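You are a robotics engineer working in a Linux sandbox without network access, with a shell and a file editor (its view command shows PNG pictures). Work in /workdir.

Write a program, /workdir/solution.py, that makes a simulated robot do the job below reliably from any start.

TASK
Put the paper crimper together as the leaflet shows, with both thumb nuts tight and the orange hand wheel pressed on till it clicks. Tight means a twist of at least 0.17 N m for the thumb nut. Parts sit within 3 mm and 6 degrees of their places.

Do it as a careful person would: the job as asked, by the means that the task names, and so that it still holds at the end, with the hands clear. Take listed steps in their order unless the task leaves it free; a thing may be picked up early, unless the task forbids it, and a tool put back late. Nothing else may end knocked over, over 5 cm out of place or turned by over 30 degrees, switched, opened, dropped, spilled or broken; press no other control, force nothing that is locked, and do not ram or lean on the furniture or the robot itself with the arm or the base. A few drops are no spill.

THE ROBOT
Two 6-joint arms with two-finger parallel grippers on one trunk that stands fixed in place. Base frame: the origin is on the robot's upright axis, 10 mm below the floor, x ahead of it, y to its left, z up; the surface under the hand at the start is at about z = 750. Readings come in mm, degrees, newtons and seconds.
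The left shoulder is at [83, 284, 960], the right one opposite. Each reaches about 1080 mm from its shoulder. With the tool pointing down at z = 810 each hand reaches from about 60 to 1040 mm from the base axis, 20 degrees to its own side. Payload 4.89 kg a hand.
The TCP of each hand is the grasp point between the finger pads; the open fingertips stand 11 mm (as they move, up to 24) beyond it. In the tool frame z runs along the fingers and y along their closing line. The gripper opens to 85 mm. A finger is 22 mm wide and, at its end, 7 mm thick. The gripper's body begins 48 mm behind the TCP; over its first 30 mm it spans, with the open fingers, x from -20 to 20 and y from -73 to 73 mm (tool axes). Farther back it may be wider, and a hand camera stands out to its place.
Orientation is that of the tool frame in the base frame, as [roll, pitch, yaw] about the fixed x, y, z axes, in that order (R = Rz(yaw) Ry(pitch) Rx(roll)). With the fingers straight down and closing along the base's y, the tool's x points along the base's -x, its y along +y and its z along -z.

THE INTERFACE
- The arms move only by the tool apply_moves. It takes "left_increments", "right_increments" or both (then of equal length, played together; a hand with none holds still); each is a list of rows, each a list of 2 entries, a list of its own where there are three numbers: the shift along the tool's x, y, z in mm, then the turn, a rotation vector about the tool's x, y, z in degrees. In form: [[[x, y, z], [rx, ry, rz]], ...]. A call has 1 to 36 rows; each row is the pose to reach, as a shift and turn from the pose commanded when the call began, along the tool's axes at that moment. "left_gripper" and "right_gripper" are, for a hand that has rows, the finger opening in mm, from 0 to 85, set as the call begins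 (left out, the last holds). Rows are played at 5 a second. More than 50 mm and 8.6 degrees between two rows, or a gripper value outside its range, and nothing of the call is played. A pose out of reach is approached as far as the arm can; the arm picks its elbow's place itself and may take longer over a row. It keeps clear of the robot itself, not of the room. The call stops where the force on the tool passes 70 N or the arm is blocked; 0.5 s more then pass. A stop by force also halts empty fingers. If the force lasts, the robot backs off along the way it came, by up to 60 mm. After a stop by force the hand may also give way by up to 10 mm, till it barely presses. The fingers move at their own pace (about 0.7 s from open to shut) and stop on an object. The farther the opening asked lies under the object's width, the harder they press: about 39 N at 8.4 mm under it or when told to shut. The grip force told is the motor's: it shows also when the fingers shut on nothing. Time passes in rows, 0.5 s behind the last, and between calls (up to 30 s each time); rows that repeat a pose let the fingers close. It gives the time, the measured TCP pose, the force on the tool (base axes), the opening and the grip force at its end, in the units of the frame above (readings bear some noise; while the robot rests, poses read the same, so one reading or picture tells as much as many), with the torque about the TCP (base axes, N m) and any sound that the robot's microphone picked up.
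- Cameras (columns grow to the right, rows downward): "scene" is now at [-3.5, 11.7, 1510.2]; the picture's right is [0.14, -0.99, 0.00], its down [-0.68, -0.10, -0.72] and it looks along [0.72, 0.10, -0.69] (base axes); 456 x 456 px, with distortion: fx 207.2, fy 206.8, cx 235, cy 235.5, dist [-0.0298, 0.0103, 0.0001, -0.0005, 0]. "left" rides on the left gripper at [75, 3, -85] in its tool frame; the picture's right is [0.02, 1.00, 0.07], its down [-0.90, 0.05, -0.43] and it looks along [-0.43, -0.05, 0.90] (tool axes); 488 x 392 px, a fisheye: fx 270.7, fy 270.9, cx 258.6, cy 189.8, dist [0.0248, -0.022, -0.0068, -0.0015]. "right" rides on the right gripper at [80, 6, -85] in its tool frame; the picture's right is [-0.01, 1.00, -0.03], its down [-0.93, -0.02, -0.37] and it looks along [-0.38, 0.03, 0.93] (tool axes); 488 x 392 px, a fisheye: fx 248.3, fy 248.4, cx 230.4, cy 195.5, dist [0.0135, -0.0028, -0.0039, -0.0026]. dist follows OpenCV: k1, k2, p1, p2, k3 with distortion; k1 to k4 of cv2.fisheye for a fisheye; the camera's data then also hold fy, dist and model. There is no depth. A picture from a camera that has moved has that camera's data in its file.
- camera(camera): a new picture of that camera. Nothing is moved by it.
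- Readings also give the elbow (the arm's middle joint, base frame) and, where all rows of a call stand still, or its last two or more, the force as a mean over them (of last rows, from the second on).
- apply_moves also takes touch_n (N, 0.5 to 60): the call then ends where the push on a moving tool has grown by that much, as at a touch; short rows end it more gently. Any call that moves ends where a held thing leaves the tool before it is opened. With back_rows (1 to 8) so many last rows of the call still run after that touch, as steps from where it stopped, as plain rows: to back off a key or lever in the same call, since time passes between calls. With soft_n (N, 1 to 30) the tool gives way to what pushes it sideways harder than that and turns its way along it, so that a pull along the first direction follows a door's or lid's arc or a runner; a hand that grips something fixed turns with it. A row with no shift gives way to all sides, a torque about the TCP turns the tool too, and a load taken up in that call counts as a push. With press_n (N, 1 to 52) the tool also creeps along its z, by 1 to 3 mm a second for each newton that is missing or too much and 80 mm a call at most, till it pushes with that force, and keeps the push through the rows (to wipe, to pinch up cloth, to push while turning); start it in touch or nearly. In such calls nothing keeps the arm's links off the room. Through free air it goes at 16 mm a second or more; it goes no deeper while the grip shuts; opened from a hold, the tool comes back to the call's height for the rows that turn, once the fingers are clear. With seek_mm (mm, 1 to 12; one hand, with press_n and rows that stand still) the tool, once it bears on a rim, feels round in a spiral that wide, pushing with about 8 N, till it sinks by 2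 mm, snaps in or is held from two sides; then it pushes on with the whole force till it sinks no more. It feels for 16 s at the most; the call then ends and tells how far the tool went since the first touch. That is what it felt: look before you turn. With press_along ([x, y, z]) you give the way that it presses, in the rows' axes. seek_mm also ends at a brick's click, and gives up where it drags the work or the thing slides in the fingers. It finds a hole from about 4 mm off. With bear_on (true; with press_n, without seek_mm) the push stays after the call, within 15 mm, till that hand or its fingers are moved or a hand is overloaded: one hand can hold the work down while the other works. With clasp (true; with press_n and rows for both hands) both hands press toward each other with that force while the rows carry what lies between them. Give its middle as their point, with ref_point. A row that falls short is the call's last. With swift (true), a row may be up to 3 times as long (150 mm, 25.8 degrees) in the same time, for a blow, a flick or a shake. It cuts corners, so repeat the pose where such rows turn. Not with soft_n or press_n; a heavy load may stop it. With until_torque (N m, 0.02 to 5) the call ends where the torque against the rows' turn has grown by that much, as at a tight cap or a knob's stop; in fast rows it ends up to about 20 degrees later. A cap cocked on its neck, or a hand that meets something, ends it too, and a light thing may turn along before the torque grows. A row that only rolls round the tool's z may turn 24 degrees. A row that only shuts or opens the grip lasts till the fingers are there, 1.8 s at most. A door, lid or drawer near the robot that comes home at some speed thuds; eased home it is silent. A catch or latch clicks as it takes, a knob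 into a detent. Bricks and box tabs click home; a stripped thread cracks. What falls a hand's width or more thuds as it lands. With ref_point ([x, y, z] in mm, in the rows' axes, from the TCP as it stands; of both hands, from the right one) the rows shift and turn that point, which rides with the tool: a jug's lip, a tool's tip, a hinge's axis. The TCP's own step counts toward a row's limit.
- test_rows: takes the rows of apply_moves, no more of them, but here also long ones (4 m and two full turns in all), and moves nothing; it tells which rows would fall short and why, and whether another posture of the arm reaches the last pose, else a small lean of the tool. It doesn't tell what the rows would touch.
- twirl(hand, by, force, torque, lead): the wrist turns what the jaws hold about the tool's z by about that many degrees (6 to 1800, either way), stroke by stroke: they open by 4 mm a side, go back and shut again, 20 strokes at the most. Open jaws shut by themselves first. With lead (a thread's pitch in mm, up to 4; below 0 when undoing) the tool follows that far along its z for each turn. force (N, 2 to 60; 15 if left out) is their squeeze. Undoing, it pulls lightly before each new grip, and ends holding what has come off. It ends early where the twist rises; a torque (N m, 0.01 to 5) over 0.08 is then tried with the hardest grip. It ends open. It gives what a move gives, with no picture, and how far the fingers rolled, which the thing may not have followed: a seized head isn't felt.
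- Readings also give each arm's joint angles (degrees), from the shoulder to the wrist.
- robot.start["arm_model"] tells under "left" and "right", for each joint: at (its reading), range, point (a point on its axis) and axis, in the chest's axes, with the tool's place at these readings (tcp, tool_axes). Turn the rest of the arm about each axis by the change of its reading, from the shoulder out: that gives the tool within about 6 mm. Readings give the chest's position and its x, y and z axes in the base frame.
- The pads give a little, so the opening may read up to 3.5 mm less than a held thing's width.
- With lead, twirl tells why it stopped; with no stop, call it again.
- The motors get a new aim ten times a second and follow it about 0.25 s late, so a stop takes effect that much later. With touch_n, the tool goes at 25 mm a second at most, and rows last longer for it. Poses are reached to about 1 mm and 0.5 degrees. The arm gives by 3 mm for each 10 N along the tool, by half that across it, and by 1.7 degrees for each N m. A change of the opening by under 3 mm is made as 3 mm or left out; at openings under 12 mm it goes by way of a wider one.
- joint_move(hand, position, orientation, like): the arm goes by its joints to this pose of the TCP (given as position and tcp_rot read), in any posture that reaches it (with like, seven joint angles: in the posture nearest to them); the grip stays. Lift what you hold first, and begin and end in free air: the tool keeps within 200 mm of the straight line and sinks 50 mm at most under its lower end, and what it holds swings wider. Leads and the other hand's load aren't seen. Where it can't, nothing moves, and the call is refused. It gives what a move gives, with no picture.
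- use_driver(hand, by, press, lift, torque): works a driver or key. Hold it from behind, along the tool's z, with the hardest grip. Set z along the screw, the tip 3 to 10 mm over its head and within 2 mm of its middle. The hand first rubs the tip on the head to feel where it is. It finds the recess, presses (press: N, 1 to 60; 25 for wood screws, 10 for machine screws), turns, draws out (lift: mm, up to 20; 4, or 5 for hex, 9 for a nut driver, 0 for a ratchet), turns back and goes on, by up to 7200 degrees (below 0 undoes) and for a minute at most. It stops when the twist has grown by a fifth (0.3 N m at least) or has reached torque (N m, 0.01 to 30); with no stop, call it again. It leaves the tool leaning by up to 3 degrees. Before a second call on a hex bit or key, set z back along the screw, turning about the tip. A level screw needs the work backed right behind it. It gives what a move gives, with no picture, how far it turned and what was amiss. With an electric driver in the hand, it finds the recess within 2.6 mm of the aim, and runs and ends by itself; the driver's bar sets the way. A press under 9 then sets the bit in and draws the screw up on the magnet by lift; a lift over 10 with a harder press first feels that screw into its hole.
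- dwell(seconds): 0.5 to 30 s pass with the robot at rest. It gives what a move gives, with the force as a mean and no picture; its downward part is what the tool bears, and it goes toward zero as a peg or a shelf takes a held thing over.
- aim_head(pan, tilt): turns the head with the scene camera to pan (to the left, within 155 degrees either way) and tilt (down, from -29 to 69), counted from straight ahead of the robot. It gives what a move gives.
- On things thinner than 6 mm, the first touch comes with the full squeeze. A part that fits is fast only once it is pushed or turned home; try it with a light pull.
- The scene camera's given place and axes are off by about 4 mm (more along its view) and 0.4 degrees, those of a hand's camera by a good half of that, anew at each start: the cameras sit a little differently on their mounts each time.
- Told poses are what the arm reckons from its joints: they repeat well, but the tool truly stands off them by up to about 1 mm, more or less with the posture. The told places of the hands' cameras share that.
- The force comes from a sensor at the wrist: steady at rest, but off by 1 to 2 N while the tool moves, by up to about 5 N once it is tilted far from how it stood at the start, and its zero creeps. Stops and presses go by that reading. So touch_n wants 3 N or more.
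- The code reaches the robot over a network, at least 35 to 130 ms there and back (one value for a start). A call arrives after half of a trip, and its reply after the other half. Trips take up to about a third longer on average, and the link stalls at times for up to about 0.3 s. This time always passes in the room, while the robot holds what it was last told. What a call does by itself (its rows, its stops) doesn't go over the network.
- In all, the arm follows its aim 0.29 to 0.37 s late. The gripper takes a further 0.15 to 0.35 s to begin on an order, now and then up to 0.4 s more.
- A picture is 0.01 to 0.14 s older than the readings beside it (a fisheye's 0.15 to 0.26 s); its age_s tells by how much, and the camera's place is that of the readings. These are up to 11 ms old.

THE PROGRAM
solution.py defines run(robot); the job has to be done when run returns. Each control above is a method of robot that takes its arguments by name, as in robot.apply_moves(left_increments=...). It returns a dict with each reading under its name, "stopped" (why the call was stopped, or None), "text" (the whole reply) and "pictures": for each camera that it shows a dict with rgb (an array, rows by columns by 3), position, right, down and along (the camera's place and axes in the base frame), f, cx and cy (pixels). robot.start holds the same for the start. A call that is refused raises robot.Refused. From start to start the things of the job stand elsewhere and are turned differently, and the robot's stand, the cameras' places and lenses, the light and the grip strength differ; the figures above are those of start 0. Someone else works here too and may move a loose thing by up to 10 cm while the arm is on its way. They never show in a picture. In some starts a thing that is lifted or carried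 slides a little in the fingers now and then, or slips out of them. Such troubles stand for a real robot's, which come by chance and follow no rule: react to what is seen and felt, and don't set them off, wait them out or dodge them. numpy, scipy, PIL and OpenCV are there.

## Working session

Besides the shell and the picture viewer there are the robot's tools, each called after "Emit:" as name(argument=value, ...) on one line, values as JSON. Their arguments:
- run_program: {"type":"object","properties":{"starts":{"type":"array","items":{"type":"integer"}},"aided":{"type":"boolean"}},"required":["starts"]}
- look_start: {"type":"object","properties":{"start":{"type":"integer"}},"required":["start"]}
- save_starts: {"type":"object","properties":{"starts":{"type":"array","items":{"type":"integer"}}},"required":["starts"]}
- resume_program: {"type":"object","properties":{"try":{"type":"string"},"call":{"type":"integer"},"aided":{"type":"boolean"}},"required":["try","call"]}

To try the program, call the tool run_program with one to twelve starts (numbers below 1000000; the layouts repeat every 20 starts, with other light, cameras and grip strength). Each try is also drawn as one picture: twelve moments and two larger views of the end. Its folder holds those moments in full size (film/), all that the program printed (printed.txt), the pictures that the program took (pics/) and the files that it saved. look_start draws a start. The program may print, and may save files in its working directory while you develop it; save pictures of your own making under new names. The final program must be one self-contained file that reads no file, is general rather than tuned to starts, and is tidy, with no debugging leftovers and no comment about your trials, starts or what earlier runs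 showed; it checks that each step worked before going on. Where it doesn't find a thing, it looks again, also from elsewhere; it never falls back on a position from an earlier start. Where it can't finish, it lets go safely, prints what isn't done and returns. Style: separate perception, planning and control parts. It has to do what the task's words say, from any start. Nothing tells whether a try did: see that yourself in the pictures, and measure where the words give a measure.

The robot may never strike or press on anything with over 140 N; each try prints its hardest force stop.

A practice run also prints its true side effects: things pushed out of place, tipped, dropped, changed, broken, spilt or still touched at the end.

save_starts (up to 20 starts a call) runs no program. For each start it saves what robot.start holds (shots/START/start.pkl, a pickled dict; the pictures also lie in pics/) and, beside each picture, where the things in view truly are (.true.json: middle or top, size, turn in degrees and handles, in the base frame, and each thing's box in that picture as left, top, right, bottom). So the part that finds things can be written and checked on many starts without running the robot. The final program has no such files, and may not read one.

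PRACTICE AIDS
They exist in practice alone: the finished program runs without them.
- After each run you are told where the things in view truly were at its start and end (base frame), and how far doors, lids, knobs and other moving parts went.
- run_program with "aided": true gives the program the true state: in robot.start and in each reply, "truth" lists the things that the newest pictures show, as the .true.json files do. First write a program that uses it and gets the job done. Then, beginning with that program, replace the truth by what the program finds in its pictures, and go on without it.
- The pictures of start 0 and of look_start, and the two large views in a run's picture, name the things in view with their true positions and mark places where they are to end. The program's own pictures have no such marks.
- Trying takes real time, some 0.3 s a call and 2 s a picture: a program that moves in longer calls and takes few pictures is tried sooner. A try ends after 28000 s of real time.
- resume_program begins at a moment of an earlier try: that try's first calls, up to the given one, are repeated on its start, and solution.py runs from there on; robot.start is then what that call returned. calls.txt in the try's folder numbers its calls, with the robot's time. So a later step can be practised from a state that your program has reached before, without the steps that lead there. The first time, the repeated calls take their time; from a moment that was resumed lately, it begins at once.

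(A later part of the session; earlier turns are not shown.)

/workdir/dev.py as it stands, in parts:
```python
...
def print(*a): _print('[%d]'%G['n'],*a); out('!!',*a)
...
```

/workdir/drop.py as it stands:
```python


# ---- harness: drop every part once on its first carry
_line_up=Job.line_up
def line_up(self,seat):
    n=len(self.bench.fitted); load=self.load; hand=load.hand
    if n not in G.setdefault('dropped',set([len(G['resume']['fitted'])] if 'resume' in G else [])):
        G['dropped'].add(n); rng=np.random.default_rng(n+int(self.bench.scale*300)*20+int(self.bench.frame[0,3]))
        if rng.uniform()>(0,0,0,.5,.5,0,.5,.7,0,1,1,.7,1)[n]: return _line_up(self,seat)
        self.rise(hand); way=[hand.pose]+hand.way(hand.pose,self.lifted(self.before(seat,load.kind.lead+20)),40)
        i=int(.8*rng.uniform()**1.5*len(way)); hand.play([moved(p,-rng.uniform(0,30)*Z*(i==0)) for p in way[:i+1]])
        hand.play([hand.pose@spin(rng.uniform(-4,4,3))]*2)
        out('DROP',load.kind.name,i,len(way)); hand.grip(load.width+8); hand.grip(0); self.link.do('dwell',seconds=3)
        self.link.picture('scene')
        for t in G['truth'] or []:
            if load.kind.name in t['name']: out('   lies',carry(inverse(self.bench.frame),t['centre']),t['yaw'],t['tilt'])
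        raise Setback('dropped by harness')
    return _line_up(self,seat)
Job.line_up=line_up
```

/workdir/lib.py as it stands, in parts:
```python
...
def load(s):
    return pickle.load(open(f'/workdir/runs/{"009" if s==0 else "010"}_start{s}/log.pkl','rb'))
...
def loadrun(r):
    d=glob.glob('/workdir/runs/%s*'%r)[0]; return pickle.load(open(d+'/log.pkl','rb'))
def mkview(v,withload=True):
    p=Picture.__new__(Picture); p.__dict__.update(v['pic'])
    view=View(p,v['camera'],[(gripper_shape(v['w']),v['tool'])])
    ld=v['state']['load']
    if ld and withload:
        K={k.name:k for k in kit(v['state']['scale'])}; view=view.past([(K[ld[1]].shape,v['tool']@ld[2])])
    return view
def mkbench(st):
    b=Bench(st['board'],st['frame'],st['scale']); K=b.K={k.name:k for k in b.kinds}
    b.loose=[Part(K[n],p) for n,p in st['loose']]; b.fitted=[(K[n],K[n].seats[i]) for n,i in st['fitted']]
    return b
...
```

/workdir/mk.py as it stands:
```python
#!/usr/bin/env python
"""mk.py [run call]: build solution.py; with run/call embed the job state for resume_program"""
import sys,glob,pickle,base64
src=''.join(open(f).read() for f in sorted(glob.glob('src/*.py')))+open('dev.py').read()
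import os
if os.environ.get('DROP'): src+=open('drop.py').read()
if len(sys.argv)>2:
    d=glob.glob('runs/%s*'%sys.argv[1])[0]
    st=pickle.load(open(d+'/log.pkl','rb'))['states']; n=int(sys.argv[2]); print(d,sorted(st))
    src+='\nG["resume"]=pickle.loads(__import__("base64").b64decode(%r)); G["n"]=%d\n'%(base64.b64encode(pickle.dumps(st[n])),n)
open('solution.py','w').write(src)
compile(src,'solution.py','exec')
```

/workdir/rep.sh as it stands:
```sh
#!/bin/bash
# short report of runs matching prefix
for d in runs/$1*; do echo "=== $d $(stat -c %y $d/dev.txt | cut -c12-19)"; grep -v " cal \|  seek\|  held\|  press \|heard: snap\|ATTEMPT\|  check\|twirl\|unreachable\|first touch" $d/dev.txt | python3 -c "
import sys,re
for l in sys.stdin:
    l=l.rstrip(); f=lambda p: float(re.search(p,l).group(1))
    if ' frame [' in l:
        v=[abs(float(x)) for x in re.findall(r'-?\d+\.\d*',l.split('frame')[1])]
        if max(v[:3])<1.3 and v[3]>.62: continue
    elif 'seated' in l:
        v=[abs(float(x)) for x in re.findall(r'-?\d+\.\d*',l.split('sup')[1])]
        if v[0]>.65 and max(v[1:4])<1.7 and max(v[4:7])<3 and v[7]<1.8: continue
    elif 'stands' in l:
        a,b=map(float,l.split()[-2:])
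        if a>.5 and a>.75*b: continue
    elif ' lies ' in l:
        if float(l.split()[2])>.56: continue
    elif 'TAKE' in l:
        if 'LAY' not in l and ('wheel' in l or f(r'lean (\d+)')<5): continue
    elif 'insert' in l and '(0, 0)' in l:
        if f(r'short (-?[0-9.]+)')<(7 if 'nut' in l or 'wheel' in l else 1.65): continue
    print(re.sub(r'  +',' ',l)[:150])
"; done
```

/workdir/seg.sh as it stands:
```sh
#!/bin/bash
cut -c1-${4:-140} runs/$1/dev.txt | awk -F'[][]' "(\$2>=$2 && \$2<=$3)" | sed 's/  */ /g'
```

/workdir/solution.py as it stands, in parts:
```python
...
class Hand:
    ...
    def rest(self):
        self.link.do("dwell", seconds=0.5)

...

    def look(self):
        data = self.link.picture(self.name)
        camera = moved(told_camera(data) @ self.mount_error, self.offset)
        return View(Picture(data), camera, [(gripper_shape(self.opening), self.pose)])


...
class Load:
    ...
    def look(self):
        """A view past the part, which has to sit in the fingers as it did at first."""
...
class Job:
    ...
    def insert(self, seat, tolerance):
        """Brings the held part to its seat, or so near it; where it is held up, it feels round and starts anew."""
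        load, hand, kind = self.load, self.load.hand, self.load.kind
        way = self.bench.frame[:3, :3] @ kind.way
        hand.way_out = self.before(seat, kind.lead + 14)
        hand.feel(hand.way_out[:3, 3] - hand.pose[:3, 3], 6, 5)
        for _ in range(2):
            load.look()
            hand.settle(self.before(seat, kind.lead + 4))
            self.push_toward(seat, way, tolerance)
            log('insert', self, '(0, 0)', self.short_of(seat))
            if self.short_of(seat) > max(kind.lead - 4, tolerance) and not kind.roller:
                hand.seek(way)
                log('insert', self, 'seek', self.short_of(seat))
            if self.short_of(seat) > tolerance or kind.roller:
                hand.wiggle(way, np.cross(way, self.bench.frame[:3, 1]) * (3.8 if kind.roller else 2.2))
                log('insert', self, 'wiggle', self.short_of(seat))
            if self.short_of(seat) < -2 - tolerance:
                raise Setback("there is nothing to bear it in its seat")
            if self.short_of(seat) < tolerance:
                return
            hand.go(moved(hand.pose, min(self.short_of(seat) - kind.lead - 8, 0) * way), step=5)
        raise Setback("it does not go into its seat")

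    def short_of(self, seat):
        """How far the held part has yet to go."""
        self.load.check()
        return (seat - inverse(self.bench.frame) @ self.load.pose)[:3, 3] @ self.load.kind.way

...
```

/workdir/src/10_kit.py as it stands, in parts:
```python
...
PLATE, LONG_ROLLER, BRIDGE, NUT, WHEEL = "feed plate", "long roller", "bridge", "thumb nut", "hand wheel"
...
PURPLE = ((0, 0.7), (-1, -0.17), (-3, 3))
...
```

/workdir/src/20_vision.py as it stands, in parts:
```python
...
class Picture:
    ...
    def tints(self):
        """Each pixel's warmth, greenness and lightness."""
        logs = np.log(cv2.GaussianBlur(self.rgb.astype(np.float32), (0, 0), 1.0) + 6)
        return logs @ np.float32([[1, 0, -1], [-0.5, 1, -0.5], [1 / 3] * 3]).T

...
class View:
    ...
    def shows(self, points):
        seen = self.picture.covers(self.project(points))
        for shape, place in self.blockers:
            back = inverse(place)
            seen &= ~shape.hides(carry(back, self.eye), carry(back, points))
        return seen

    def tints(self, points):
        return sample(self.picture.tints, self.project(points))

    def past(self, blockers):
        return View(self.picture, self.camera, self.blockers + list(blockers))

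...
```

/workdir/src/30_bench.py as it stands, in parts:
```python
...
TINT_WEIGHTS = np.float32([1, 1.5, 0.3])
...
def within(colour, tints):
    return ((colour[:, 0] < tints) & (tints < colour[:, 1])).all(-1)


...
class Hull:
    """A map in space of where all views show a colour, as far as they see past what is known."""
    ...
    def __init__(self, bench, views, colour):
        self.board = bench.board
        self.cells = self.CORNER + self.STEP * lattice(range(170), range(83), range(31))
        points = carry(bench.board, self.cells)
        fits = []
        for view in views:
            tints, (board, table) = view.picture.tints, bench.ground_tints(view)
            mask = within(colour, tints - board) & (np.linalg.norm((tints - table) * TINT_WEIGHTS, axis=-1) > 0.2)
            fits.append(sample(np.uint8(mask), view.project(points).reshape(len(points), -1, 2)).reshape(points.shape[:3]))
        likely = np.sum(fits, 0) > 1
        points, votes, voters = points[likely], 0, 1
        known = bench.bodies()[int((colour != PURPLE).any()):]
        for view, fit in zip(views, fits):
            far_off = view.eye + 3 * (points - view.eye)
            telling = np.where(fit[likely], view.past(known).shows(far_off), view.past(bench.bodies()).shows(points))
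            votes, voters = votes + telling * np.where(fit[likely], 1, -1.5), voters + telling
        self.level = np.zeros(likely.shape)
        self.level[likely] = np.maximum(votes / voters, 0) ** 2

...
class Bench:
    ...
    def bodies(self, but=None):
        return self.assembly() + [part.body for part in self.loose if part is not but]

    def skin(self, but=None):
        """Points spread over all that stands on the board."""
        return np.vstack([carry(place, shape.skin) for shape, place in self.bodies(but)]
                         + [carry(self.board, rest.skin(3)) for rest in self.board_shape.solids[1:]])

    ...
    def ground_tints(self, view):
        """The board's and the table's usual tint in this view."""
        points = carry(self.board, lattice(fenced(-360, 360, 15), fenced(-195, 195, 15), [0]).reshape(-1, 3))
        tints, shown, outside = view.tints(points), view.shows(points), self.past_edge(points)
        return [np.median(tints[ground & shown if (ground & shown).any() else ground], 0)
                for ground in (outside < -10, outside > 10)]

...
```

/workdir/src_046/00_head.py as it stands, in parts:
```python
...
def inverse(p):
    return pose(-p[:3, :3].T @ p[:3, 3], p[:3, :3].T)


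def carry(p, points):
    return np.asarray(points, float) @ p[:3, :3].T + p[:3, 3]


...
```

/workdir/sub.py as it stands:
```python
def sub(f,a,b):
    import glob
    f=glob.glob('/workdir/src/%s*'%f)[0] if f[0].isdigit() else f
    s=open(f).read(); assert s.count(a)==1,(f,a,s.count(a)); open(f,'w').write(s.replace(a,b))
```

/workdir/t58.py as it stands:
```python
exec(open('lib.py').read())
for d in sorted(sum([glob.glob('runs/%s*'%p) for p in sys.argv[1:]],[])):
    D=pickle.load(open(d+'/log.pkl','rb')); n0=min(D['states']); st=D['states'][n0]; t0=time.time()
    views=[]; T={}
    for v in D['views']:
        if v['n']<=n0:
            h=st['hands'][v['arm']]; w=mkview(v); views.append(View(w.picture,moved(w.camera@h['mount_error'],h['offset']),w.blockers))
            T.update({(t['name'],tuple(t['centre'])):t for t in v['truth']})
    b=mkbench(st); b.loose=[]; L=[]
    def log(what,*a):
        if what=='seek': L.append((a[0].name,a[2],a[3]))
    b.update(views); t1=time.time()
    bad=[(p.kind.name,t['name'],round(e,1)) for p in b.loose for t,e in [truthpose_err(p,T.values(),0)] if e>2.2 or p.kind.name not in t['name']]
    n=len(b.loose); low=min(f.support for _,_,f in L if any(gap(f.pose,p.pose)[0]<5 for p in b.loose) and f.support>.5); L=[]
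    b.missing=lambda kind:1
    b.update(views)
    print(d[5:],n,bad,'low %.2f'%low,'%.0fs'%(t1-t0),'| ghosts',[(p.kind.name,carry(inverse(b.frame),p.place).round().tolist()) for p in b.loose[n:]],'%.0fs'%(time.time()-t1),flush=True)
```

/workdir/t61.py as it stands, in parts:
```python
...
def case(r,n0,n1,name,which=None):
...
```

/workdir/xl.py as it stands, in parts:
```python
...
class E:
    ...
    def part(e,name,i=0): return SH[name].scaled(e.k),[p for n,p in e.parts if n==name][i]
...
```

```bash
cd /workdir && ./seg.sh 046_start5 700 800 130 | grep -v "press \[" | head -60; ./seg.sh 046_start8 625 720 130 | head -50
```

```text
[701] lies 0.88 0.33 0.01
[703] TAKE thumb nut right [ 520.5 -114.1 763.6] lean 0 hold [ 0. 0. 20.7] open 38 w 22.7/24.5 err [-0.5 -0.1 -0. ] 
[704] held thumb nut [-0.7 0.1 -0. ] [ 0. -0. 0.] sup 0.85 w 22.7
[707] DROP thumb nut 3 6
[713] lies [ 6.5 -6.5 94.3] 62.0 0
[713] lies [ 60.5 -19.6 94.3] -154.0 0
[713] !! thumb nut: dropped by harness
[713] ATTEMPT thumb nut t 1312.3 cpu 78
[717] frame [ 0.1 -0.1] -0.0 sup 0.76
[717] seated feed plate sup 0.80 [-0.3 -0. 1. ] [-0.3 -2.3 -0.4] 2.4
[721] frame [ 0.1 -0.1] -0.1 sup 0.75
[721] at seat 0.20 [ 0.5 0.4 -3.1]
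[736] frame [-0.9 -0.4] 0.2 sup 0.67
[736] at seat 0.25 [-0.4 1.1 15.3]
[751] frame [0.5 0.7] -0.0 sup 0.76
[751] at seat 0.18 [-0. 1.6 4.7]
[766] frame [-0.3 -0.9] 0.1 sup 0.69
[766] at seat 0.24 [-0. -0.4 16.5]
[776] !! thumb nut: none is to be seen
[776] ATTEMPT thumb nut t 1437.3 cpu 93
[780] frame [-0.1 0.2] -0.1 sup 0.69
[780] at seat 0.28 [-1.3 0.8 15.2]
[795] frame [0.6 0.5] -0.0 sup 0.75
[795] at seat 0.19 [ 0.7 -2.1 3. ]
[626] DROP thumb nut 15 23
[632] lies [ 16.5 -19.9 92.2] 6.0 0
[632] lies [ 57.7 -17.9 92.2] 143.0 0
[632] !! thumb nut: dropped by harness
[632] ATTEMPT thumb nut t 1187.4 cpu 77
[636] frame [ 0. -0.] -0.0 sup 0.76
[640] frame [0. 0.] 0.0 sup 0.79
[640] at seat 0.19 [-0.9 0.9 14.8]
[650] seek thumb nut [ 605.4 -329.3 739.5] 1 sup 0.47 tilt 88
[650] seek thumb nut [ 603.3 -320.9 749. ] 2 sup 0.70 tilt 146
[650] bed thumb nut [0. 0. 6.4] [5.4 2.6 0. ] 7.6
[650] !! thumb nut: there is no room to get at it
[650] ATTEMPT thumb nut t 1217.0 cpu 181
[654] frame [0.1 0. ] 0.0 sup 0.78
[654] at seat 0.20 [-0.1 0.6 15.1]
[664] seek thumb nut [ 607.3 -332.6 739.1] 1 sup 0.47 tilt 99
[664] seek thumb nut [ 614.2 -326.4 736.8] 2 sup 0.58 tilt 91
[664] bed thumb nut [ 0. 0. 13.6] [8.3 1.6 0. ] 15.5
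[664] !! thumb nut: there is no room to get at it
[664] ATTEMPT thumb nut t 1268.2 cpu 208
[668] frame [-0. -0.] -0.0 sup 0.77
[668] at seat 0.22 [-0.7 1.2 14.7]
[678] seek thumb nut [ 603. -321. 749.1] 2 sup 0.73 tilt 147
[678] bed thumb nut [0. 0. 6.3] [5.7 2. 0. ] 7.5
[678] !! thumb nut: there is no room to get at it
[678] ATTEMPT thumb nut t 1315.2 cpu 307
[682] frame [-0.4 -0.2] 0.0 sup 0.78
[682] at seat 0.20 [-0.8 0.8 14.8]
[692] seek thumb nut [ 610.4 -323. 736.4] 2 sup 0.65 tilt 54
[692] bed thumb nut [ 0. 0. 16.3] [ 8.5 -0.1 0. ] 18.3
[692] !! thumb nut: there is no room to get at it
[692] ATTEMPT thumb nut t 1366.4 cpu 335
[696] frame [0.3 0.1] 0.0 sup 0.75
[696] at seat 0.21 [-1. 0.8 15.7]
[706] seek thumb nut [ 613.3 -325.3 731.2] 2 sup 0.66 tilt 88
[706] bed thumb nut [ 0. 0. 19.7] [ 8.2 2.3 -0. ] 21.3
[706] !! thumb nut: there is no room to get at it
[706] ATTEMPT thumb nut t 1415.5 cpu 357
[710] frame [ 0.2 -0.1] -0.1 sup 0.78
[710] at seat 0.21 [-0.1 -0.2 16.2]
[720] seek thumb nut [ 606.3 -333.5 735. ] 1 sup 0.54 tilt 94
[720] bed thumb nut [0. 0. 9.1] [3.7 0.7 0. ] 9.6
[720] seek thumb nut [ 609. -319.5 751.2] 2 sup 0.56 tilt 78
[720] bed thumb nut [0. 0. 3.9] [ 8.4 1.2 -0. ] 5.5
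```

```bash
cd /workdir && cat > t68.py <<'E'
exec(open('lib.py').read())
for r,n0,c in (('046_start5',718,(6.5,-6.5,94.3)),('046_start5',733,(6.5,-6.5,94.3)),('046_start8',637,(16.5,-19.9,92.2))):
    D=loadrun(r); vs=[v for v in D['views'] if n0<=v['n']][:7]
    st=vs[2]['state']; B=mkbench(st); K=B.K[NUT]; views=[mkview(v) for v in vs]; c=carry(B.frame,c)
    print(r,[(p.kind.name,p.place) for p in B.loose])
    H=Hull(B,views,K.colour); i=np.rint((carry(inverse(B.board),c)-H.CORNER)/H.STEP).astype(int)
    print(H.level[i[0]-3:i[0]+4,i[1],i[2]], H.level.max())
    for v in views:
        t=v.tints(c[None])[0]; b,tb=B.ground_tints(v); print('   ',t-b,np.linalg.norm((t-tb)*TINT_WEIGHTS).round(2),v.shows(c[None]))
E
python t68.py
```

```text
046_start5 [('hand wheel', array([378.27, -20.02, 766.6 ]))]
[0. 0. 0. 0. 0. 0. 0.] 0.5625
    [ 2.31  0.42 -1.2 ] 1.53 [ True]
    [ 2.    0.37 -0.82] 1.18 [ True]
    [1.6  0.25 0.14] 0.67 [ True]
    [ 1.9   0.31 -0.66] 1.05 [ True]
    [ 1.77  0.24 -0.63] 0.92 [False]
    [ 1.55 -0.02 -0.72] 0.66 [False]
    [ 1.73  0.19 -0.64] 0.85 [ True]
046_start5 [('hand wheel', array([378.36, -19.95, 766.6 ]))]
[0. 0. 0. 0. 0. 0. 0.] 0.5625
    [ 2.55  0.52 -1.15] 1.78 [ True]
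    [ 2.55  0.51 -1.1 ] 1.81 [ True]
    [ 2.1   0.37 -0.48] 1.24 [ True]
    [ 1.89  0.25 -0.72] 1.01 [ True]
    [ 0.53 -0.05 -0.97] 0.62 [False]
    [ 1.67  0.04 -0.6 ] 0.75 [False]
    [ 1.7   0.1  -0.66] 0.8 [False]
046_start8 [('hand wheel', array([ 597.28, -310.32,  753.47]))]
[0. 0. 0. 0. 0. 0. 0.] 0.6944444444444445
    [ 1.84  0.25 -1.65] 1.25 [ True]
    [ 1.88  0.38 -0.79] 1.2 [ True]
    [ 1.69  0.31 -0.38] 0.96 [ True]
    [ 1.65  0.31 -0.47] 0.95 [ True]
    [ 1.63  0.3  -0.59] 0.94 [False]
    [ 1.65  0.29 -0.41] 0.91 [ True]
    [ 1.15  0.1  -0.98] 0.55 [False]
```

```bash
cd /workdir && python - <<'E'
from sub import sub
sub('30','''        known = bench.bodies()[int((colour != PURPLE).any()):]
        for view, fit in zip(views, fits):
            far_off = view.eye + 3 * (points - view.eye)
            telling = np.where(fit[likely], view.past(known).shows(far_off), view.past(bench.bodies()).shows(points))
''','''        for view, fit in zip(views, fits):
            explained = ~view.past(bench.bodies_like(colour)).shows(view.eye + 3 * (points - view.eye))
            telling = view.past(bench.bodies()).shows(points) & ~(fit[likely] & explained)
''')
sub('30','''    def skin(self, but=None):''','''    def bodies_like(self, colour):
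        colours = [PURPLE] + [kind.colour for kind, _ in self.fitted] + [part.kind.colour for part in self.loose]
        return list(itertools.compress(self.bodies(), within(colour[:2], np.mean(colours, 2)[:, :2])))

    def skin(self, but=None):''')
E
cat > t69.py <<'E'
from t61 import *
if sys.argv[1]=='a':
    case('046_start5',718,800,NUT);case('046_start5',733,800,NUT);case('046_start5',748,800,NUT);case('046_start5',763,800,NUT)
else:
    case('046_start8',637,800,NUT);case('046_start8',651,800,NUT);case('046_start17',877,900,WHEEL)
E
(python t69.py a > o1.txt &  python t69.py b > o2.txt; wait); cat o1.txt o2.txt
```

```text
046_start5 thumb nut [(0.84, 2)] t 11
    thumb nut thumb nut err 1.1 pitch 90 tilt 0 0 True (0, array([ 0.  ,  0.  , 20.73])) t 0
046_start5 thumb nut [(0.81, 2)] t 9
    thumb nut thumb nut err 1.3 pitch 90 tilt 0 0 True (0, array([ 0.  ,  0.  , 20.73])) t 0
046_start5 thumb nut [(0.86, 2)] t 10
    thumb nut thumb nut err 1.0 pitch 90 tilt 0 0 True (0, array([ 0.  ,  0.  , 20.73])) t 0
046_start5 thumb nut [(0.8, 2)] t 11
    thumb nut thumb nut err 0.8 pitch 89 tilt 1 0 True (1, array([ 0.  ,  0.  , 20.73])) t 0
046_start8 thumb nut [(0.88, 2), (0.41, 1), (0.37, 1)] t 13
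    thumb nut thumb nut err 0.6 pitch 89 tilt 2 0 True (2, array([ 0.  ,  0.  , 20.77])) t 1
046_start8 thumb nut [(0.88, 2), (0.45, 1), (0.39, 1)] t 13
    thumb nut thumb nut err 0.7 pitch 89 tilt 2 0 True (2, array([ 0.  ,  0.  , 20.77])) t 1
046_start17 hand wheel [(0.81, 1), (0.53, 0)] t 3
    hand wheel hand wheel err 0.6 pitch 180 tilt 90 90 False (60, array([-9.61,  0.  , 16.65])) t 8
```

```bash
cd /workdir && (python t61.py a > o1.txt &  python t61.py b > o2.txt; wait); cat o1.txt o2.txt
```

```text
045_start3 long roller [(0.8, 2), (0.61, 1), (0.61, 0)] t 34
    long roller long roller err 0.4 pitch 70 tilt 110 70 True (21, array([ 0.  ,  0.  , 16.86])) t 1
045_start12 long roller [(0.75, 2), (0.42, 2), (0.39, 1)] t 30
    long roller long roller err 0.9 pitch 38 tilt 87 38 True (53, array([ 0.  ,  0.  , 16.84])) t 1
045_start16 long roller [(0.76, 2), (0.57, 1), (0.57, 1)] t 30
    long roller long roller err 0.8 pitch 115 tilt 140 115 True (30, array([ 0.  ,  0.  , 16.88])) t 2
045_start9 brass bearing [(0.83, 0)] t 4
    brass bearing brass bearing err 0.9 pitch 90 tilt 180 180 False None t 99
045_start9 brass bearing [(0.88, 0)] t 3
    brass bearing brass bearing err 0.7 pitch 90 tilt 180 180 False (30, array([ -0.  ,  12.02, -20.81])) t 44
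045_start9 brass bearing [(0.74, 0)] t 3
    brass bearing brass bearing err 0.7 pitch 90 tilt 180 180 False (30, array([ -0.  ,   5.84, -26.11])) t 4
045_start0 feed plate [(0.76, 0)] t 3
    feed plate feed plate err 1.7 pitch 90 tilt 0 0 False None t 49
045_start18 short roller [(0.68, 0), (0.48, 0), (0.44, 0)] t 4
    short roller short roller err 1.5 pitch 90 tilt 0 90 False None t 3
```

```bash
cd /workdir && (timeout 560 python t58.py 025 > o1.txt &  timeout 560 python t58.py 042 > o2.txt; wait); cat o1.txt o2.txt
```

```text
042_start12 13 [] low 0.66 9s | ghosts [] 191s
042_start13 13 [] low 0.64 8s | ghosts [] 200sTraceback (most recent call last):
  File "/workdir/t58.py", line 8, in <module>
    T.update({(t['name'],tuple(t['centre'])):t for t in v['truth']})
                                                        ~^^^^^^^^^
KeyError: 'truth'
```

```bash
cd /workdir && python - <<'E'
from sub import sub
sub('50','''    def look(self):
        data =''','''    def look(self):
        self.rest()
        data =''')
sub('60','''        for _ in range(2):
            load.look()''','''        for allowance in (0, 1.1):  # the second time, for a slide in the fingers too small to be seen
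            load.look()''')
sub('60','''            if self.short_of(seat) < tolerance:
                return''','''            if self.short_of(seat) < tolerance + allowance:
                return''')
E
python - <<'E'
s=open('/workdir/rep.sh').read()
s=s.replace("""        a,b=map(float,l.split()[-2:])
        if a>.5 and a>.75*b: continue""","""        a,b,c=map(float,l.split()[-3:])
        if a>.6 and max(b,c)<2: continue""")
open('/workdir/rep.sh','w').write(s)
E
python mk.py && grep -c harness solution.py
```

```text
0
```

Emit:
run_program(starts=[24,30,34,39,37,22])

```text
start 24: the program ran to its end; ended at 1764 s after 900 calls; force stops 0; side effects: none; picture: runs/047_start24/film.png
truly, at the start (base frame, mm): brass bearing middle [431.0, 303.0, 765.0], turned -114.0 degrees; brass bearing middle [357.0, 94.0, 765.0], turned 103.0 degrees; white bearing middle [611.0, 48.0, 770.0], turned 9.0 degrees; white bearing middle [596.0, -7.0, 770.0], turned 13.0 degrees; black bearing middle [621.0, -79.0, 766.0], turned 3.0 degrees; black bearing middle [348.0, 6.0, 766.0], turned -7.0 degrees; long roller middle [522.0, 223.0, 774.0], turned 2.0 degrees; short roller middle [586.0, 227.0, 770.0], turned 145.0 degrees; crimper bridge middle [586.0, -198.0, 769.0], turned -92.0 degrees; feed plate middle [508.0, -171.0, 771.0], turned -91.0 degrees; hand wheel middle [438.0, -277.0, 768.0], turned -110.0 degrees; thumb nut middle [470.0, -114.0, 765.0], turned 114.0 degrees; thumb nut middle [375.0, -208.0, 765.0], turned -159.0 degrees; crimper frame middle [513.0, 10.0, 806.0], turned -88.0 degrees; blue project board middle [488.0, 9.0, 761.0], turned -88.0 degrees; leaflet middle [777.0, -14.0, 880.0], turned -88.0 degrees
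truly, at the end (base frame, mm): brass bearing middle [525.0, 68.0, 790.0], turned -88.0 degrees; white bearing middle [525.0, 68.0, 808.0], turned 92.0 degrees; white bearing middle [529.0, -47.0, 808.0], turned -88.0 degrees; black bearing middle [529.0, -46.0, 827.0], turned -88.0 degrees; long roller middle [527.0, 2.0, 796.0], turned 2.0 degrees; crimper bridge middle [527.0, 11.0, 839.0], turned -88.0 degrees; feed plate middle [482.0, 9.0, 808.0], turned -87.0 degrees; hand wheel middle [530.0, -70.0, 796.0], turned -178.0 degrees; thumb nut middle [542.0, 69.0, 850.0], turned 83.0 degrees; thumb nut middle [511.0, -47.0, 850.0], turned 65.0 degrees; crimper frame middle [513.0, 11.0, 806.0], turned -88.0 degrees; blue project board middle [488.0, 9.0, 761.0], turned -88.0 degrees
[124] brass bearing: the left hand was stopped: stopped in row 8 (left hand): the held thing left the tool; the commanded pose is now the measured one
[159] brass bearing: it is not where it was
[178] brass bearing: the left hand was stopped: stopped in row 10 (left hand): the held thing left the tool; the commanded pose is now the measured one
[391] white bearing: it has slid in the fingers
[393] white bearing: the left hand was stopped: stopped in row 11 (left hand): the held thing left the tool; the commanded pose is now the measured one
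[607] bridge: it has slid in the fingers
[626] bridge: it is not where it was
[754] thumb nut: it has slid in the fingers

start 30: the program ran to its end; ended at 1460 s after 687 calls; force stops 0; side effects: none; picture: runs/047_start30/film.png
truly, at the start (base frame, mm): brass bearing middle [547.0, 215.0, 756.0], turned 145.0 degrees; brass bearing middle [676.0, 101.0, 756.0], turned 134.0 degrees; white bearing middle [737.0, -133.0, 761.0], turned 157.0 degrees; white bearing middle [560.0, -46.0, 761.0], turned -35.0 degrees; black bearing middle [520.0, -119.0, 757.0], turned -134.0 degrees; black bearing middle [475.0, -31.0, 757.0], turned -140.0 degrees; long roller middle [641.0, 191.0, 765.0], turned 4.0 degrees; short roller middle [708.0, 203.0, 765.0], turned -176.0 degrees; crimper bridge middle [742.0, -237.0, 760.0], turned -82.0 degrees; feed plate middle [643.0, -208.0, 761.0], turned -89.0 degrees; hand wheel middle [722.0, 59.0, 759.0], turned -43.0 degrees; thumb nut middle [510.0, 49.0, 756.0], turned 60.0 degrees; thumb nut middle [564.0, -178.0, 756.0], turned -56.0 degrees; crimper frame middle [640.0, -25.0, 797.0], turned -86.0 degrees; blue project board middle [615.0, -27.0, 752.0], turned -86.0 degrees
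truly, at the end (base frame, mm): brass bearing middle [650.0, 33.0, 781.0], turned 93.0 degrees; brass bearing middle [656.0, -82.0, 781.0], turned 93.0 degrees; white bearing middle [656.0, -82.0, 799.0], turned 93.0 degrees; white bearing middle [650.0, 33.0, 799.0], turned -87.0 degrees; black bearing middle [656.0, -82.0, 819.0], turned -87.0 degrees; long roller middle [653.0, -33.0, 787.0], turned 3.0 degrees; short roller middle [653.0, -24.0, 811.0], turned -177.0 degrees; crimper bridge middle [653.0, -24.0, 831.0], turned 94.0 degrees; feed plate middle [608.0, -27.0, 799.0], turned -88.0 degrees; hand wheel middle [657.0, -106.0, 787.0], turned 3.0 degrees; thumb nut middle [667.0, 35.0, 841.0], turned -78.0 degrees; thumb nut middle [639.0, -83.0, 841.0], turned -11.0 degrees; crimper frame middle [639.0, -25.0, 797.0], turned -87.0 degrees; blue project board middle [615.0, -27.0, 752.0], turned -86.0 degrees

start 34: the program ran to its end; ended at 1507 s after 728 calls; force stops 0; side effects: none; picture: runs/047_start34/film.png
truly, at the start (base frame, mm): brass bearing middle [350.0, 54.0, 754.0], turned -29.0 degrees; brass bearing middle [365.0, -81.0, 754.0], turned 20.0 degrees; white bearing middle [471.0, 320.0, 759.0], turned -30.0 degrees; white bearing middle [389.0, 13.0, 759.0], turned 10.0 degrees; black bearing middle [621.0, 170.0, 755.0], turned -151.0 degrees; black bearing middle [467.0, -83.0, 755.0], turned 95.0 degrees; long roller middle [522.0, 258.0, 759.0], turned 7.0 degrees; short roller middle [609.0, 269.0, 763.0], turned -180.0 degrees; crimper bridge middle [603.0, -193.0, 757.0], turned 36.0 degrees; feed plate middle [515.0, -136.0, 760.0], turned -93.0 degrees; hand wheel middle [457.0, -195.0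, 757.0], turned -49.0 degrees; thumb nut middle [439.0, 87.0, 754.0], turned -36.0 degrees; thumb nut middle [358.0, -140.0, 754.0], turned -96.0 degrees; crimper frame middle [525.0, 47.0, 796.0], turned -90.0 degrees; leaflet middle [810.0, 28.0, 869.0], turned -98.0 degrees; blue project board middle [500.0, 47.0, 750.0], turned -90.0 degrees
truly, at the end (base frame, mm): brass bearing middle [537.0, 108.0, 779.0], turned 91.0 degrees; brass bearing middle [540.0, -8.0, 779.0], turned -89.0 degrees; white bearing middle [537.0, 108.0, 798.0], turned -89.0 degrees; white bearing middle [540.0, -8.0, 798.0], turned -89.0 degrees; black bearing middle [540.0, -8.0, 817.0], turned 91.0 degrees; long roller middle [539.0, 42.0, 786.0], turned 1.0 degrees; crimper bridge middle [539.0, 51.0, 829.0], turned 91.0 degrees; feed plate middle [494.0, 48.0, 797.0], turned -90.0 degrees; hand wheel middle [540.0, -31.0, 786.0], turned -179.0 degrees; thumb nut middle [555.0, 108.0, 840.0], turned 127.0 degrees; thumb nut middle [523.0, -8.0, 840.0], turned -111.0 degrees; crimper frame middle [525.0, 50.0, 796.0], turned -89.0 degrees; blue project board middle [500.0, 47.0, 750.0], turned -90.0 degrees
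[549] thumb nut: it is not between the fingers

start 39: the program ran to its end; ended at 1331 s after 654 calls; force stops 0; side effects: none; picture: runs/047_start39/film.png
truly, at the start (base frame, mm): brass bearing middle [388.0, 203.0, 756.0], turned -140.0 degrees; brass bearing middle [347.0, 73.0, 756.0], turned 136.0 degrees; white bearing middle [399.0, -149.0, 761.0], turned 94.0 degrees; white bearing middle [394.0, 10.0, 761.0], turned 12.0 degrees; black bearing middle [417.0, 73.0, 757.0], turned 165.0 degrees; black bearing middle [343.0, 282.0, 746.0], turned 147.0 degrees; long roller middle [493.0, 153.0, 765.0], turned 2.0 degrees; short roller middle [557.0, 163.0, 761.0], turned 155.0 degrees; crimper bridge middle [569.0, -253.0, 760.0], turned 103.0 degrees; feed plate middle [482.0, -229.0, 762.0], turned -91.0 degrees; hand wheel middle [484.0, -373.0, 750.0], turned -113.0 degrees; thumb nut middle [374.0, -231.0, 756.0], turned 159.0 degrees; thumb nut middle [412.0, -313.0, 756.0], turned 162.0 degrees; leaflet middle [743.0, -100.0, 872.0], turned -85.0 degrees; crimper frame middle [485.0, -53.0, 796.0], turned -88.0 degrees; blue project board middle [461.0, -54.0, 752.0], turned -88.0 degrees
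truly, at the end (base frame, mm): brass bearing middle [496.0, 2.0, 781.0], turned 92.0 degrees; white bearing middle [500.0, -109.0, 798.0], turned 92.0 degrees; white bearing middle [496.0, 2.0, 798.0], turned 92.0 degrees; black bearing middle [496.0, 2.0, 817.0], turned -88.0 degrees; black bearing middle [500.0, -109.0, 817.0], turned 92.0 degrees; long roller middle [498.0, -61.0, 787.0], turned 2.0 degrees; short roller middle [498.0, -53.0, 809.0], turned 2.0 degrees; crimper bridge middle [497.0, -53.0, 828.0], turned -88.0 degrees; feed plate middle [454.0, -54.0, 798.0], turned -88.0 degrees; hand wheel middle [501.0, -132.0, 787.0], turned -178.0 degrees; thumb nut middle [483.0, -109.0, 838.0], turned -63.0 degrees; thumb nut middle [513.0, 3.0, 838.0], turned -43.0 degrees; crimper frame middle [485.0, -53.0, 796.0], turned -88.0 degrees; blue project board middle [461.0, -54.0, 752.0], turned -88.0 degrees

start 37: the program ran to its end; ended at 1655 s after 793 calls; force stops 0; side effects: none; picture: runs/047_start37/film.png
truly, at the start (base frame, mm): brass bearing middle [624.0, 293.0, 760.0], turned -172.0 degrees; brass bearing middle [550.0, 65.0, 760.0], turned -24.0 degrees; white bearing middle [622.0, 110.0, 765.0], turned -31.0 degrees; white bearing middle [769.0, 112.0, 765.0], turned 43.0 degrees; black bearing middle [583.0, 219.0, 761.0], turned 106.0 degrees; black bearing middle [518.0, 140.0, 761.0], turned -102.0 degrees; long roller middle [672.0, 212.0, 764.0], turned 13.0 degrees; short roller middle [767.0, 217.0, 769.0], turned 178.0 degrees; crimper bridge middle [746.0, -202.0, 764.0], turned 103.0 degrees; feed plate middle [659.0, -174.0, 765.0], turned -95.0 degrees; hand wheel middle [608.0, -263.0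, 763.0], turned 10.0 degrees; thumb nut middle [522.0, -206.0, 760.0], turned 165.0 degrees; thumb nut middle [759.0, -74.0, 760.0], turned -9.0 degrees; crimper frame middle [676.0, 4.0, 800.0], turned -92.0 degrees; blue project board middle [651.0, 5.0, 756.0], turned -92.0 degrees
truly, at the end (base frame, mm): brass bearing middle [692.0, 53.0, 785.0], turned -92.0 degrees; white bearing middle [692.0, 53.0, 802.0], turned -92.0 degrees; white bearing middle [689.0, -61.0, 802.0], turned 89.0 degrees; black bearing middle [692.0, 53.0, 821.0], turned 88.0 degrees; black bearing middle [689.0, -60.0, 821.0], turned -92.0 degrees; long roller middle [690.0, -12.0, 791.0], turned -1.0 degrees; short roller middle [690.0, -4.0, 813.0], turned 179.0 degrees; crimper bridge middle [691.0, -4.0, 833.0], turned -92.0 degrees; feed plate middle [646.0, -3.0, 802.0], turned -91.0 degrees; hand wheel middle [688.0, -84.0, 791.0], turned -1.0 degrees; thumb nut middle [709.0, 52.0, 843.0], turned -98.0 degrees; thumb nut middle [672.0, -60.0, 843.0], turned -24.0 degrees; crimper frame middle [677.0, -4.0, 800.0], turned -92.0 degrees; blue project board middle [652.0, 5.0, 756.0], turned -92.0 degrees
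[552] thumb nut: it has slid in the fingers
[656] hand wheel: it has slid in the fingers
[658] hand wheel: the right hand was stopped: stopped in row 4 (right hand): the held thing left the tool; the commanded pose is now the measured one
[702] hand wheel: the right hand was stopped: stopped in row 7 (right hand): the held thing left the tool; the commanded pose is now the measured one

start 22: the program ran to its end; ended at 1443 s after 702 calls; force stops 0; side effects: none; picture: runs/047_start22/film.png
truly, at the start (base frame, mm): brass bearing middle [531.0, 190.0, 755.0], turned -129.0 degrees; brass bearing middle [517.0, 106.0, 755.0], turned 82.0 degrees; white bearing middle [583.0, 103.0, 760.0], turned 71.0 degrees; white bearing middle [579.0, 139.0, 760.0], turned 84.0 degrees; black bearing middle [705.0, -131.0, 756.0], turned 100.0 degrees; black bearing middle [434.0, 114.0, 756.0], turned -123.0 degrees; long roller middle [621.0, 162.0, 763.0], turned 1.0 degrees; short roller middle [699.0, 181.0, 759.0], turned 151.0 degrees; crimper bridge middle [685.0, -286.0, 759.0], turned 85.0 degrees; feed plate middle [601.0, -244.0, 760.0], turned 127.0 degrees; hand wheel middle [502.0, -178.0, 758.0], turned -76.0 degrees; thumb nut middle [555.0, -154.0, 755.0], turned -57.0 degrees; thumb nut middle [448.0, -96.0, 755.0], turned 55.0 degrees; crimper frame middle [606.0, -48.0, 795.0], turned -89.0 degrees; blue project board middle [582.0, -48.0, 751.0], turned -89.0 degrees
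truly, at the end (base frame, mm): brass bearing middle [621.0, 10.0, 779.0], turned 90.0 degrees; white bearing middle [621.0, -105.0, 797.0], turned -90.0 degrees; white bearing middle [620.0, 9.0, 797.0], turned 90.0 degrees; black bearing middle [621.0, -104.0, 816.0], turned 90.0 degrees; black bearing middle [621.0, 9.0, 816.0], turned -90.0 degrees; long roller middle [621.0, -56.0, 786.0], turned 0.0 degrees; short roller middle [621.0, -47.0, 808.0], turned 0.0 degrees; crimper bridge middle [620.0, -48.0, 828.0], turned 90.0 degrees; feed plate middle [576.0, -47.0, 797.0], turned -91.0 degrees; hand wheel middle [621.0, -128.0, 786.0], turned -180.0 degrees; thumb nut middle [603.0, -104.0, 839.0], turned 131.0 degrees; thumb nut middle [637.0, 9.0, 839.0], turned -55.0 degrees; crimper frame middle [607.0, -48.0, 795.0], turned -90.0 degrees; blue project board middle [582.0, -48.0, 751.0], turned -89.0 degrees
```

```bash
cd /workdir && ./rep.sh 047 | cut -c1-135
```

```text
=== runs/047_start22 06:07:26
[68] bed long roller [ 0. 0. -1.1] [-1.2 -0. 0. ] 2.6
[68] bed feed plate [ 0. 0. -1.3] [-8. 1.6 0. ] 6.2
[76] bed feed plate [ 0. 0. -0.3] [-8.4 1.3 -0. ] 5.6
[176] insert brass bearing (0, 0) short 1.8 [-0.5 0.2 3.3]
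[177] insert brass bearing wiggle short 1.8 [-1.3 0.5 5.2]
[189] insert brass bearing (0, 0) short 1.8 [-0.9 0.9 2.9]
[190] insert brass bearing wiggle short 1.8 [-1.6 1.3 6.7]
[206] bed long roller [ 0. 0. -1.7] [-1. -0. 0.] 2.8
[228] insert long roller wiggle short -1.0 [-1.2 1. 5.3]
[234] centre [ 1.6 -1.2]
[259] TAKE white bearing left [583.4 103.6 759.6] lean 0 hold [ 0. 0. 16.4] open 42 w 28.4/28.3 err [0.4 0.3 0.5] LAY
[371] insert short roller wiggle short -0.3 [-1.4 0.4 5.6]
[376] centre [ 1.5 -0.7]
[564] twist 36.40 [0.12, 0.19, 0.21, 0.25, 0.27, 0.23, 0.35] 36 36 [-3.3 -2.7 13.7]
[635] twist 36.70 [0.21, 0.18, 0.25, 0.21, 0.23, 0.31, 0.32, 0.35] 36 37 [-2.4 -2.4 12. ]
[689] pressed 25.30 1.73
[701] seated feed plate sup 0.79 [ 0.1 -0.3 1. ] [ 0.1 -2.1 -0.9] 2.2
=== runs/047_start24 06:07:12
[106] seated feed plate sup 0.71 [ 0. -1. 1.5] [-0. -1.8 -0.1] 2.6
[114] bed brass bearing [ 0. 0. -1.8] [-0.7 3.1 -0. ] 2.7
[124] apply_moves 209.1 ['stopped in row 8 (left hand): the held thing left the tool; the commanded pose is now the measured one']
[124] !! brass bearing: the left hand was stopped: stopped in row 8 (left hand): the held thing left the tool; the commanded pose is no
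[137] at seat 0.42 [0.4 2. 5.2]
[137] at seat 0.48 [-1.1 0.9 8.1]
[159] bed long roller [ 0. 0. -0.8] [1.1 0.1 0. ] 2.4
[159] bed short roller [ 0. 0. -5.2] [-1.3 0.9 0. ] 7.1
[159] bed short roller [ 0. 0. -6.] [-0.3 0.2 0. ] 6.4
[159] !! brass bearing: it is not where it was
[178] apply_moves 295.4 ['heard: thud', 'stopped in row 10 (left hand): the held thing left the tool; the commanded pose is now the mea
[178] !! brass bearing: the left hand was stopped: stopped in row 10 (left hand): the held thing left the tool; the commanded pose is n
[190] at seat 0.41 [0.6 2.4 4.4]
[190] at seat 0.54 [-1.1 1.6 7.4]
[205] bed short roller [ 0. 0. -1.3] [-0.8 0.5 0. ] 2.4
[205] bed brass bearing [0. 0. 0.6] [-7.1 -3.2 0. ] 2.9
[288] bed long roller [ 0. 0. -2.6] [-1.5 -0.1 0. ] 4.4
[310] insert long roller wiggle short -1.2 [-1.3 1. 4.4]
[314] centre [ 1.4 -1.1]
[391] !! white bearing: it has slid in the fingers
[393] apply_moves 632.7 ['heard: thud', 'stopped in row 11 (left hand): the held thing left the tool; the commanded pose is now the mea
[393] !! white bearing: the left hand was stopped: stopped in row 11 (left hand): the held thing left the tool; the commanded pose is n
[406] at seat 0.46 [ 0.1 2. -2.8]
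[471] bed short roller [ 0. 0. -1.5] [ 0.8 -0.6 0. ] 2.7
[493] insert short roller wiggle short -0.5 [-0.9 1.4 5.9]
[497] centre [ 1.7 -0.9]
[506] seated short roller sup 0.62 [ 0.5 -0.9 -0.2] [0. 0.1 0.1] -0.0
[607] !! bridge: it has slid in the fingers
[626] bed bridge [ 0. 0. -2.5] [ 0.4 -6. 0. ] 5.3
[626] !! bridge: it is not where it was
[724] twist 53.40 [0.14, 0.26, 0.14, 0.34, 0.23, 0.34, 0.45] 31 32 [-1.5 -0.8 12.2]
[754] !! thumb nut: it has slid in the fingers
[828] twist 53.50 [0.1, 0.26, 0.26, 0.28, 0.22, 0.3, 0.26, 0.24, 0.44] 31 31 [-1.3 -3.2 11.8]
[880] pressed 48.31 2.23
[892] seated hand wheel sup 0.81 [ 1.7 0.4 -0.5] [ 0. -3.5 -0.7] 2.9
=== runs/047_start30 06:04:01
[115] bed long roller [0. 0. 2.3] [ 0.5 0. -0. ] 3.0
[115] bed short roller [0. 0. 2.3] [ 0.9 0.1 -0. ] 3.4
[189] bed long roller [ 0. 0. -1.8] [-1.1 -0.1 0. ] 3.1
[189] bed short roller [ 0. 0. -1.4] [-1.1 -0.1 -0. ] 2.7
[194] lies 0.47 0.30 0.02
[211] insert long roller wiggle short -0.8 [0.2 1. 5.3]
[214] centre [ 1.9 -1. ]
[239] TAKE white bearing right [560.6 -46. 760.9] lean 15 hold [-0. -0. 17.] open 32 w 18.5/18.3 err [-0.2 -0.5 -0. ] LAY
[328] bed short roller [ 0. 0. -1.9] [-1.1 -0.1 -0. ] 3.2
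[334] lies 0.50 0.08 0.11
[351] insert short roller wiggle short -1.0 [0. 1.4 4.6]
[356] centre [ 1.2 -1.3]
[365] seated short roller sup 0.62 [0.3 0.3 0.2] [0. 1.3 0.1] 1.7
[544] twist 80.60 [0.19, 0.17, 0.23, 0.22, 0.19, 0.13, -0.03, 0.03, 0.15, 0.27, 0.25, 0.34, 0.31] 22 32 [-1.5 0.7 7.4]
[554] frame [-2.4 -0.4] 0.5 sup 0.72
[615] twist 81.00 [0.13, 0.1, 0.08, 0.04, 0.2, 0.22, 0.16, 0.27, 0.31, 0.24, 0.37] 26 34 [-0.5 -1.3 11. ]
[625] frame [ 3.4 -0.6] -1.4 sup 0.77
[647] stands 0.92 2.38 0.19
[674] pressed 20.00 1.60
=== runs/047_start34 06:08:12
[68] bed bridge [ 0. 0. -0.6] [-3.2 -5.8 0. ] 6.6
[76] bed bridge [ 0. 0. -0.7] [-3.4 -5.6 0. ] 6.4
[113] bed brass bearing [ 0. 0. -1.1] [-5.7 -0.6 -0. ] 2.9
[211] insert long roller wiggle short -0.6 [-1.2 1.1 4.8]
[216] centre [ 1.2 -1.5]
[332] insert short roller wiggle short -1.2 [-1.1 1.4 4.7]
[337] centre [ 1.4 -1.4]
[353] bed thumb nut [0. 0. 3.6] [ 2.9 -1.8 -0. ] 4.4
[353] bed thumb nut [0. 0. 3.6] [ 3. -1.8 -0. ] 4.4
[391] bed thumb nut [0. 0. 3.3] [-6. 4.8 0. ] 5.0
[430] bed bridge [ 0. 0. -0.3] [-3.2 -5.8 0. ] 6.3
[437] TAKE bridge right [ 603.3 -192.3 756.6] lean 5 hold [ 0. 0. 17.5] open 64 w 50.0/50.1 err [-0.1 -0. -0.4]
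[526] twist 38.70 [0.02, 0.04, 0.06, 0.08, 0.1, 0.13, 0.15, 0.2, 0.22, 0.28, 0.3, 0.27, 0.29] 26 30 [-1.3 2.2 7.1]
[549] lies 0.37 0.08 0.00
[549] !! thumb nut: it is not between the fingers
[556] at seat 0.28 [-0.1 1.8 13. ]
[636] twist 39.00 [-0.07, -0.1, 0.05, 0.1, 0.12, 0.17, 0.2, 0.19, 0.23, 0.3, 0.23, 0.22, 0.26, 0.28, 0.19] 23 37 [0.7 1. 5.7]
[663] twist 39.00 [0.18, 0.17, 0.12, 0.06, -0.06, -0.04, 0.02, -0.04, -0.04, 0.24, 0.3, 0.49, 0.52] 31 39 [0.6 1.2 6. ]
[708] insert hand wheel (0, 0) short 9.9 [-0.1 -5.9 2.2]
[709] insert hand wheel seek short -1.4 [ 0.3 -4.4 2.1]
[715] pressed 20.98 1.60
=== runs/047_start37 06:11:59
[68] bed thumb nut [ 0. 0. -1.5] [ 6.3 5.7 -0. ] 3.4
[68] bed thumb nut [ 0. 0. -1.2] [-4.9 6.1 0. ] 2.9
[113] bed black bearing [ 0. 0. -2.4] [-0.6 0.6 0. ] 2.6
[209] insert long roller wiggle short -0.3 [-0.4 1.4 5.8]
[214] centre [ 1.1 -1.3]
[329] insert short roller wiggle short -1.1 [0.2 2.2 5.9]
[333] centre [ 1.7 -1. ]
[372] insert black bearing (0, 0) short 13.9 [ 0.3 -2.3 4.7]
[373] insert black bearing seek short -0.2 [ 0.7 -0.2 1.5]
[429] bed thumb nut [0. 0. 2.6] [-0.3 -0.8 0. ] 2.7
[522] twist 60.40 [0.16, 0.16, 0.12, 0.11, 0.05, 0.09, 0.19, 0.21, 0.21, 0.28, 0.33, 0.39] 29 36 [-3.5 -1.4 10.7]
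[552] !! thumb nut: it has slid in the fingers
[595] insert thumb nut (0, 0) short 7.2 [-0.7 -0.3 2.9]
[626] twist 60.30 [0.18, 0.2, 0.16, 0.12, 0.06, 0.12, 0.2, 0.24, 0.28, 0.24, 0.32, 0.34] 28 35 [-3.2 -2. 8.8]
[636] frame [-1.5 0.2] 0.6 sup 0.72
[656] !! hand wheel: it has slid in the fingers
[658] apply_moves 1422.7 ['heard: thud', 'stopped in row 4 (right hand): the held thing left the tool; the commanded pose is now the me
[658] !! hand wheel: the right hand was stopped: stopped in row 4 (right hand): the held thing left the tool; the commanded pose is now
[670] at seat 0.36 [0.2 1.9 0.6]
[702] apply_moves 1491.8 ['stopped in row 7 (right hand): the held thing left the tool; the commanded pose is now the measured one']
[702] !! hand wheel: the right hand was stopped: stopped in row 7 (right hand): the held thing left the tool; the commanded pose is now
[709] frame [9.9 1. ] -0.0 sup 0.69
[715] at seat 0.41 [0.3 0.3 7.9]
[765] insert hand wheel (0, 0) short 9.8 [-0.9 -6. 0.5]
[766] insert hand wheel seek short -0.9 [-0.7 -4.1 0.1]
[780] pressed 47.61 2.11
=== runs/047_start39 06:02:50
[68] bed long roller [ 0. 0. -1.] [-1.1 -0. -0. ] 2.2
[68] bed thumb nut [ 0. 0. -1.5] [ 6.5 -5.5 -0. ] 3.4
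[68] bed black bearing [0. 0. 2.3] [ 5.7 -2.4 0. ] 3.8
[209] insert long roller wiggle short -0.8 [-0.2 1.5 4.6]
[213] centre [ 0.8 -1.8]
[331] insert short roller wiggle short -0.4 [-1. 1.7 7.1]
[334] centre [ 2. -1.]
[518] twist 70.50 [0.1, 0.06, 0.02, -0.03, 0.14, 0.14, 0.18, 0.2, 0.28, 0.22, 0.32, 0.34] 26 33 [-2.1 -1.2 9. ]
[590] twist 70.80 [0.15, 0.22, 0.15, 0.2, 0.21, 0.27, 0.28, 0.31, 0.33] 33 34 [-2. 0.2 13.5]
[641] pressed 43.90 2.65
```

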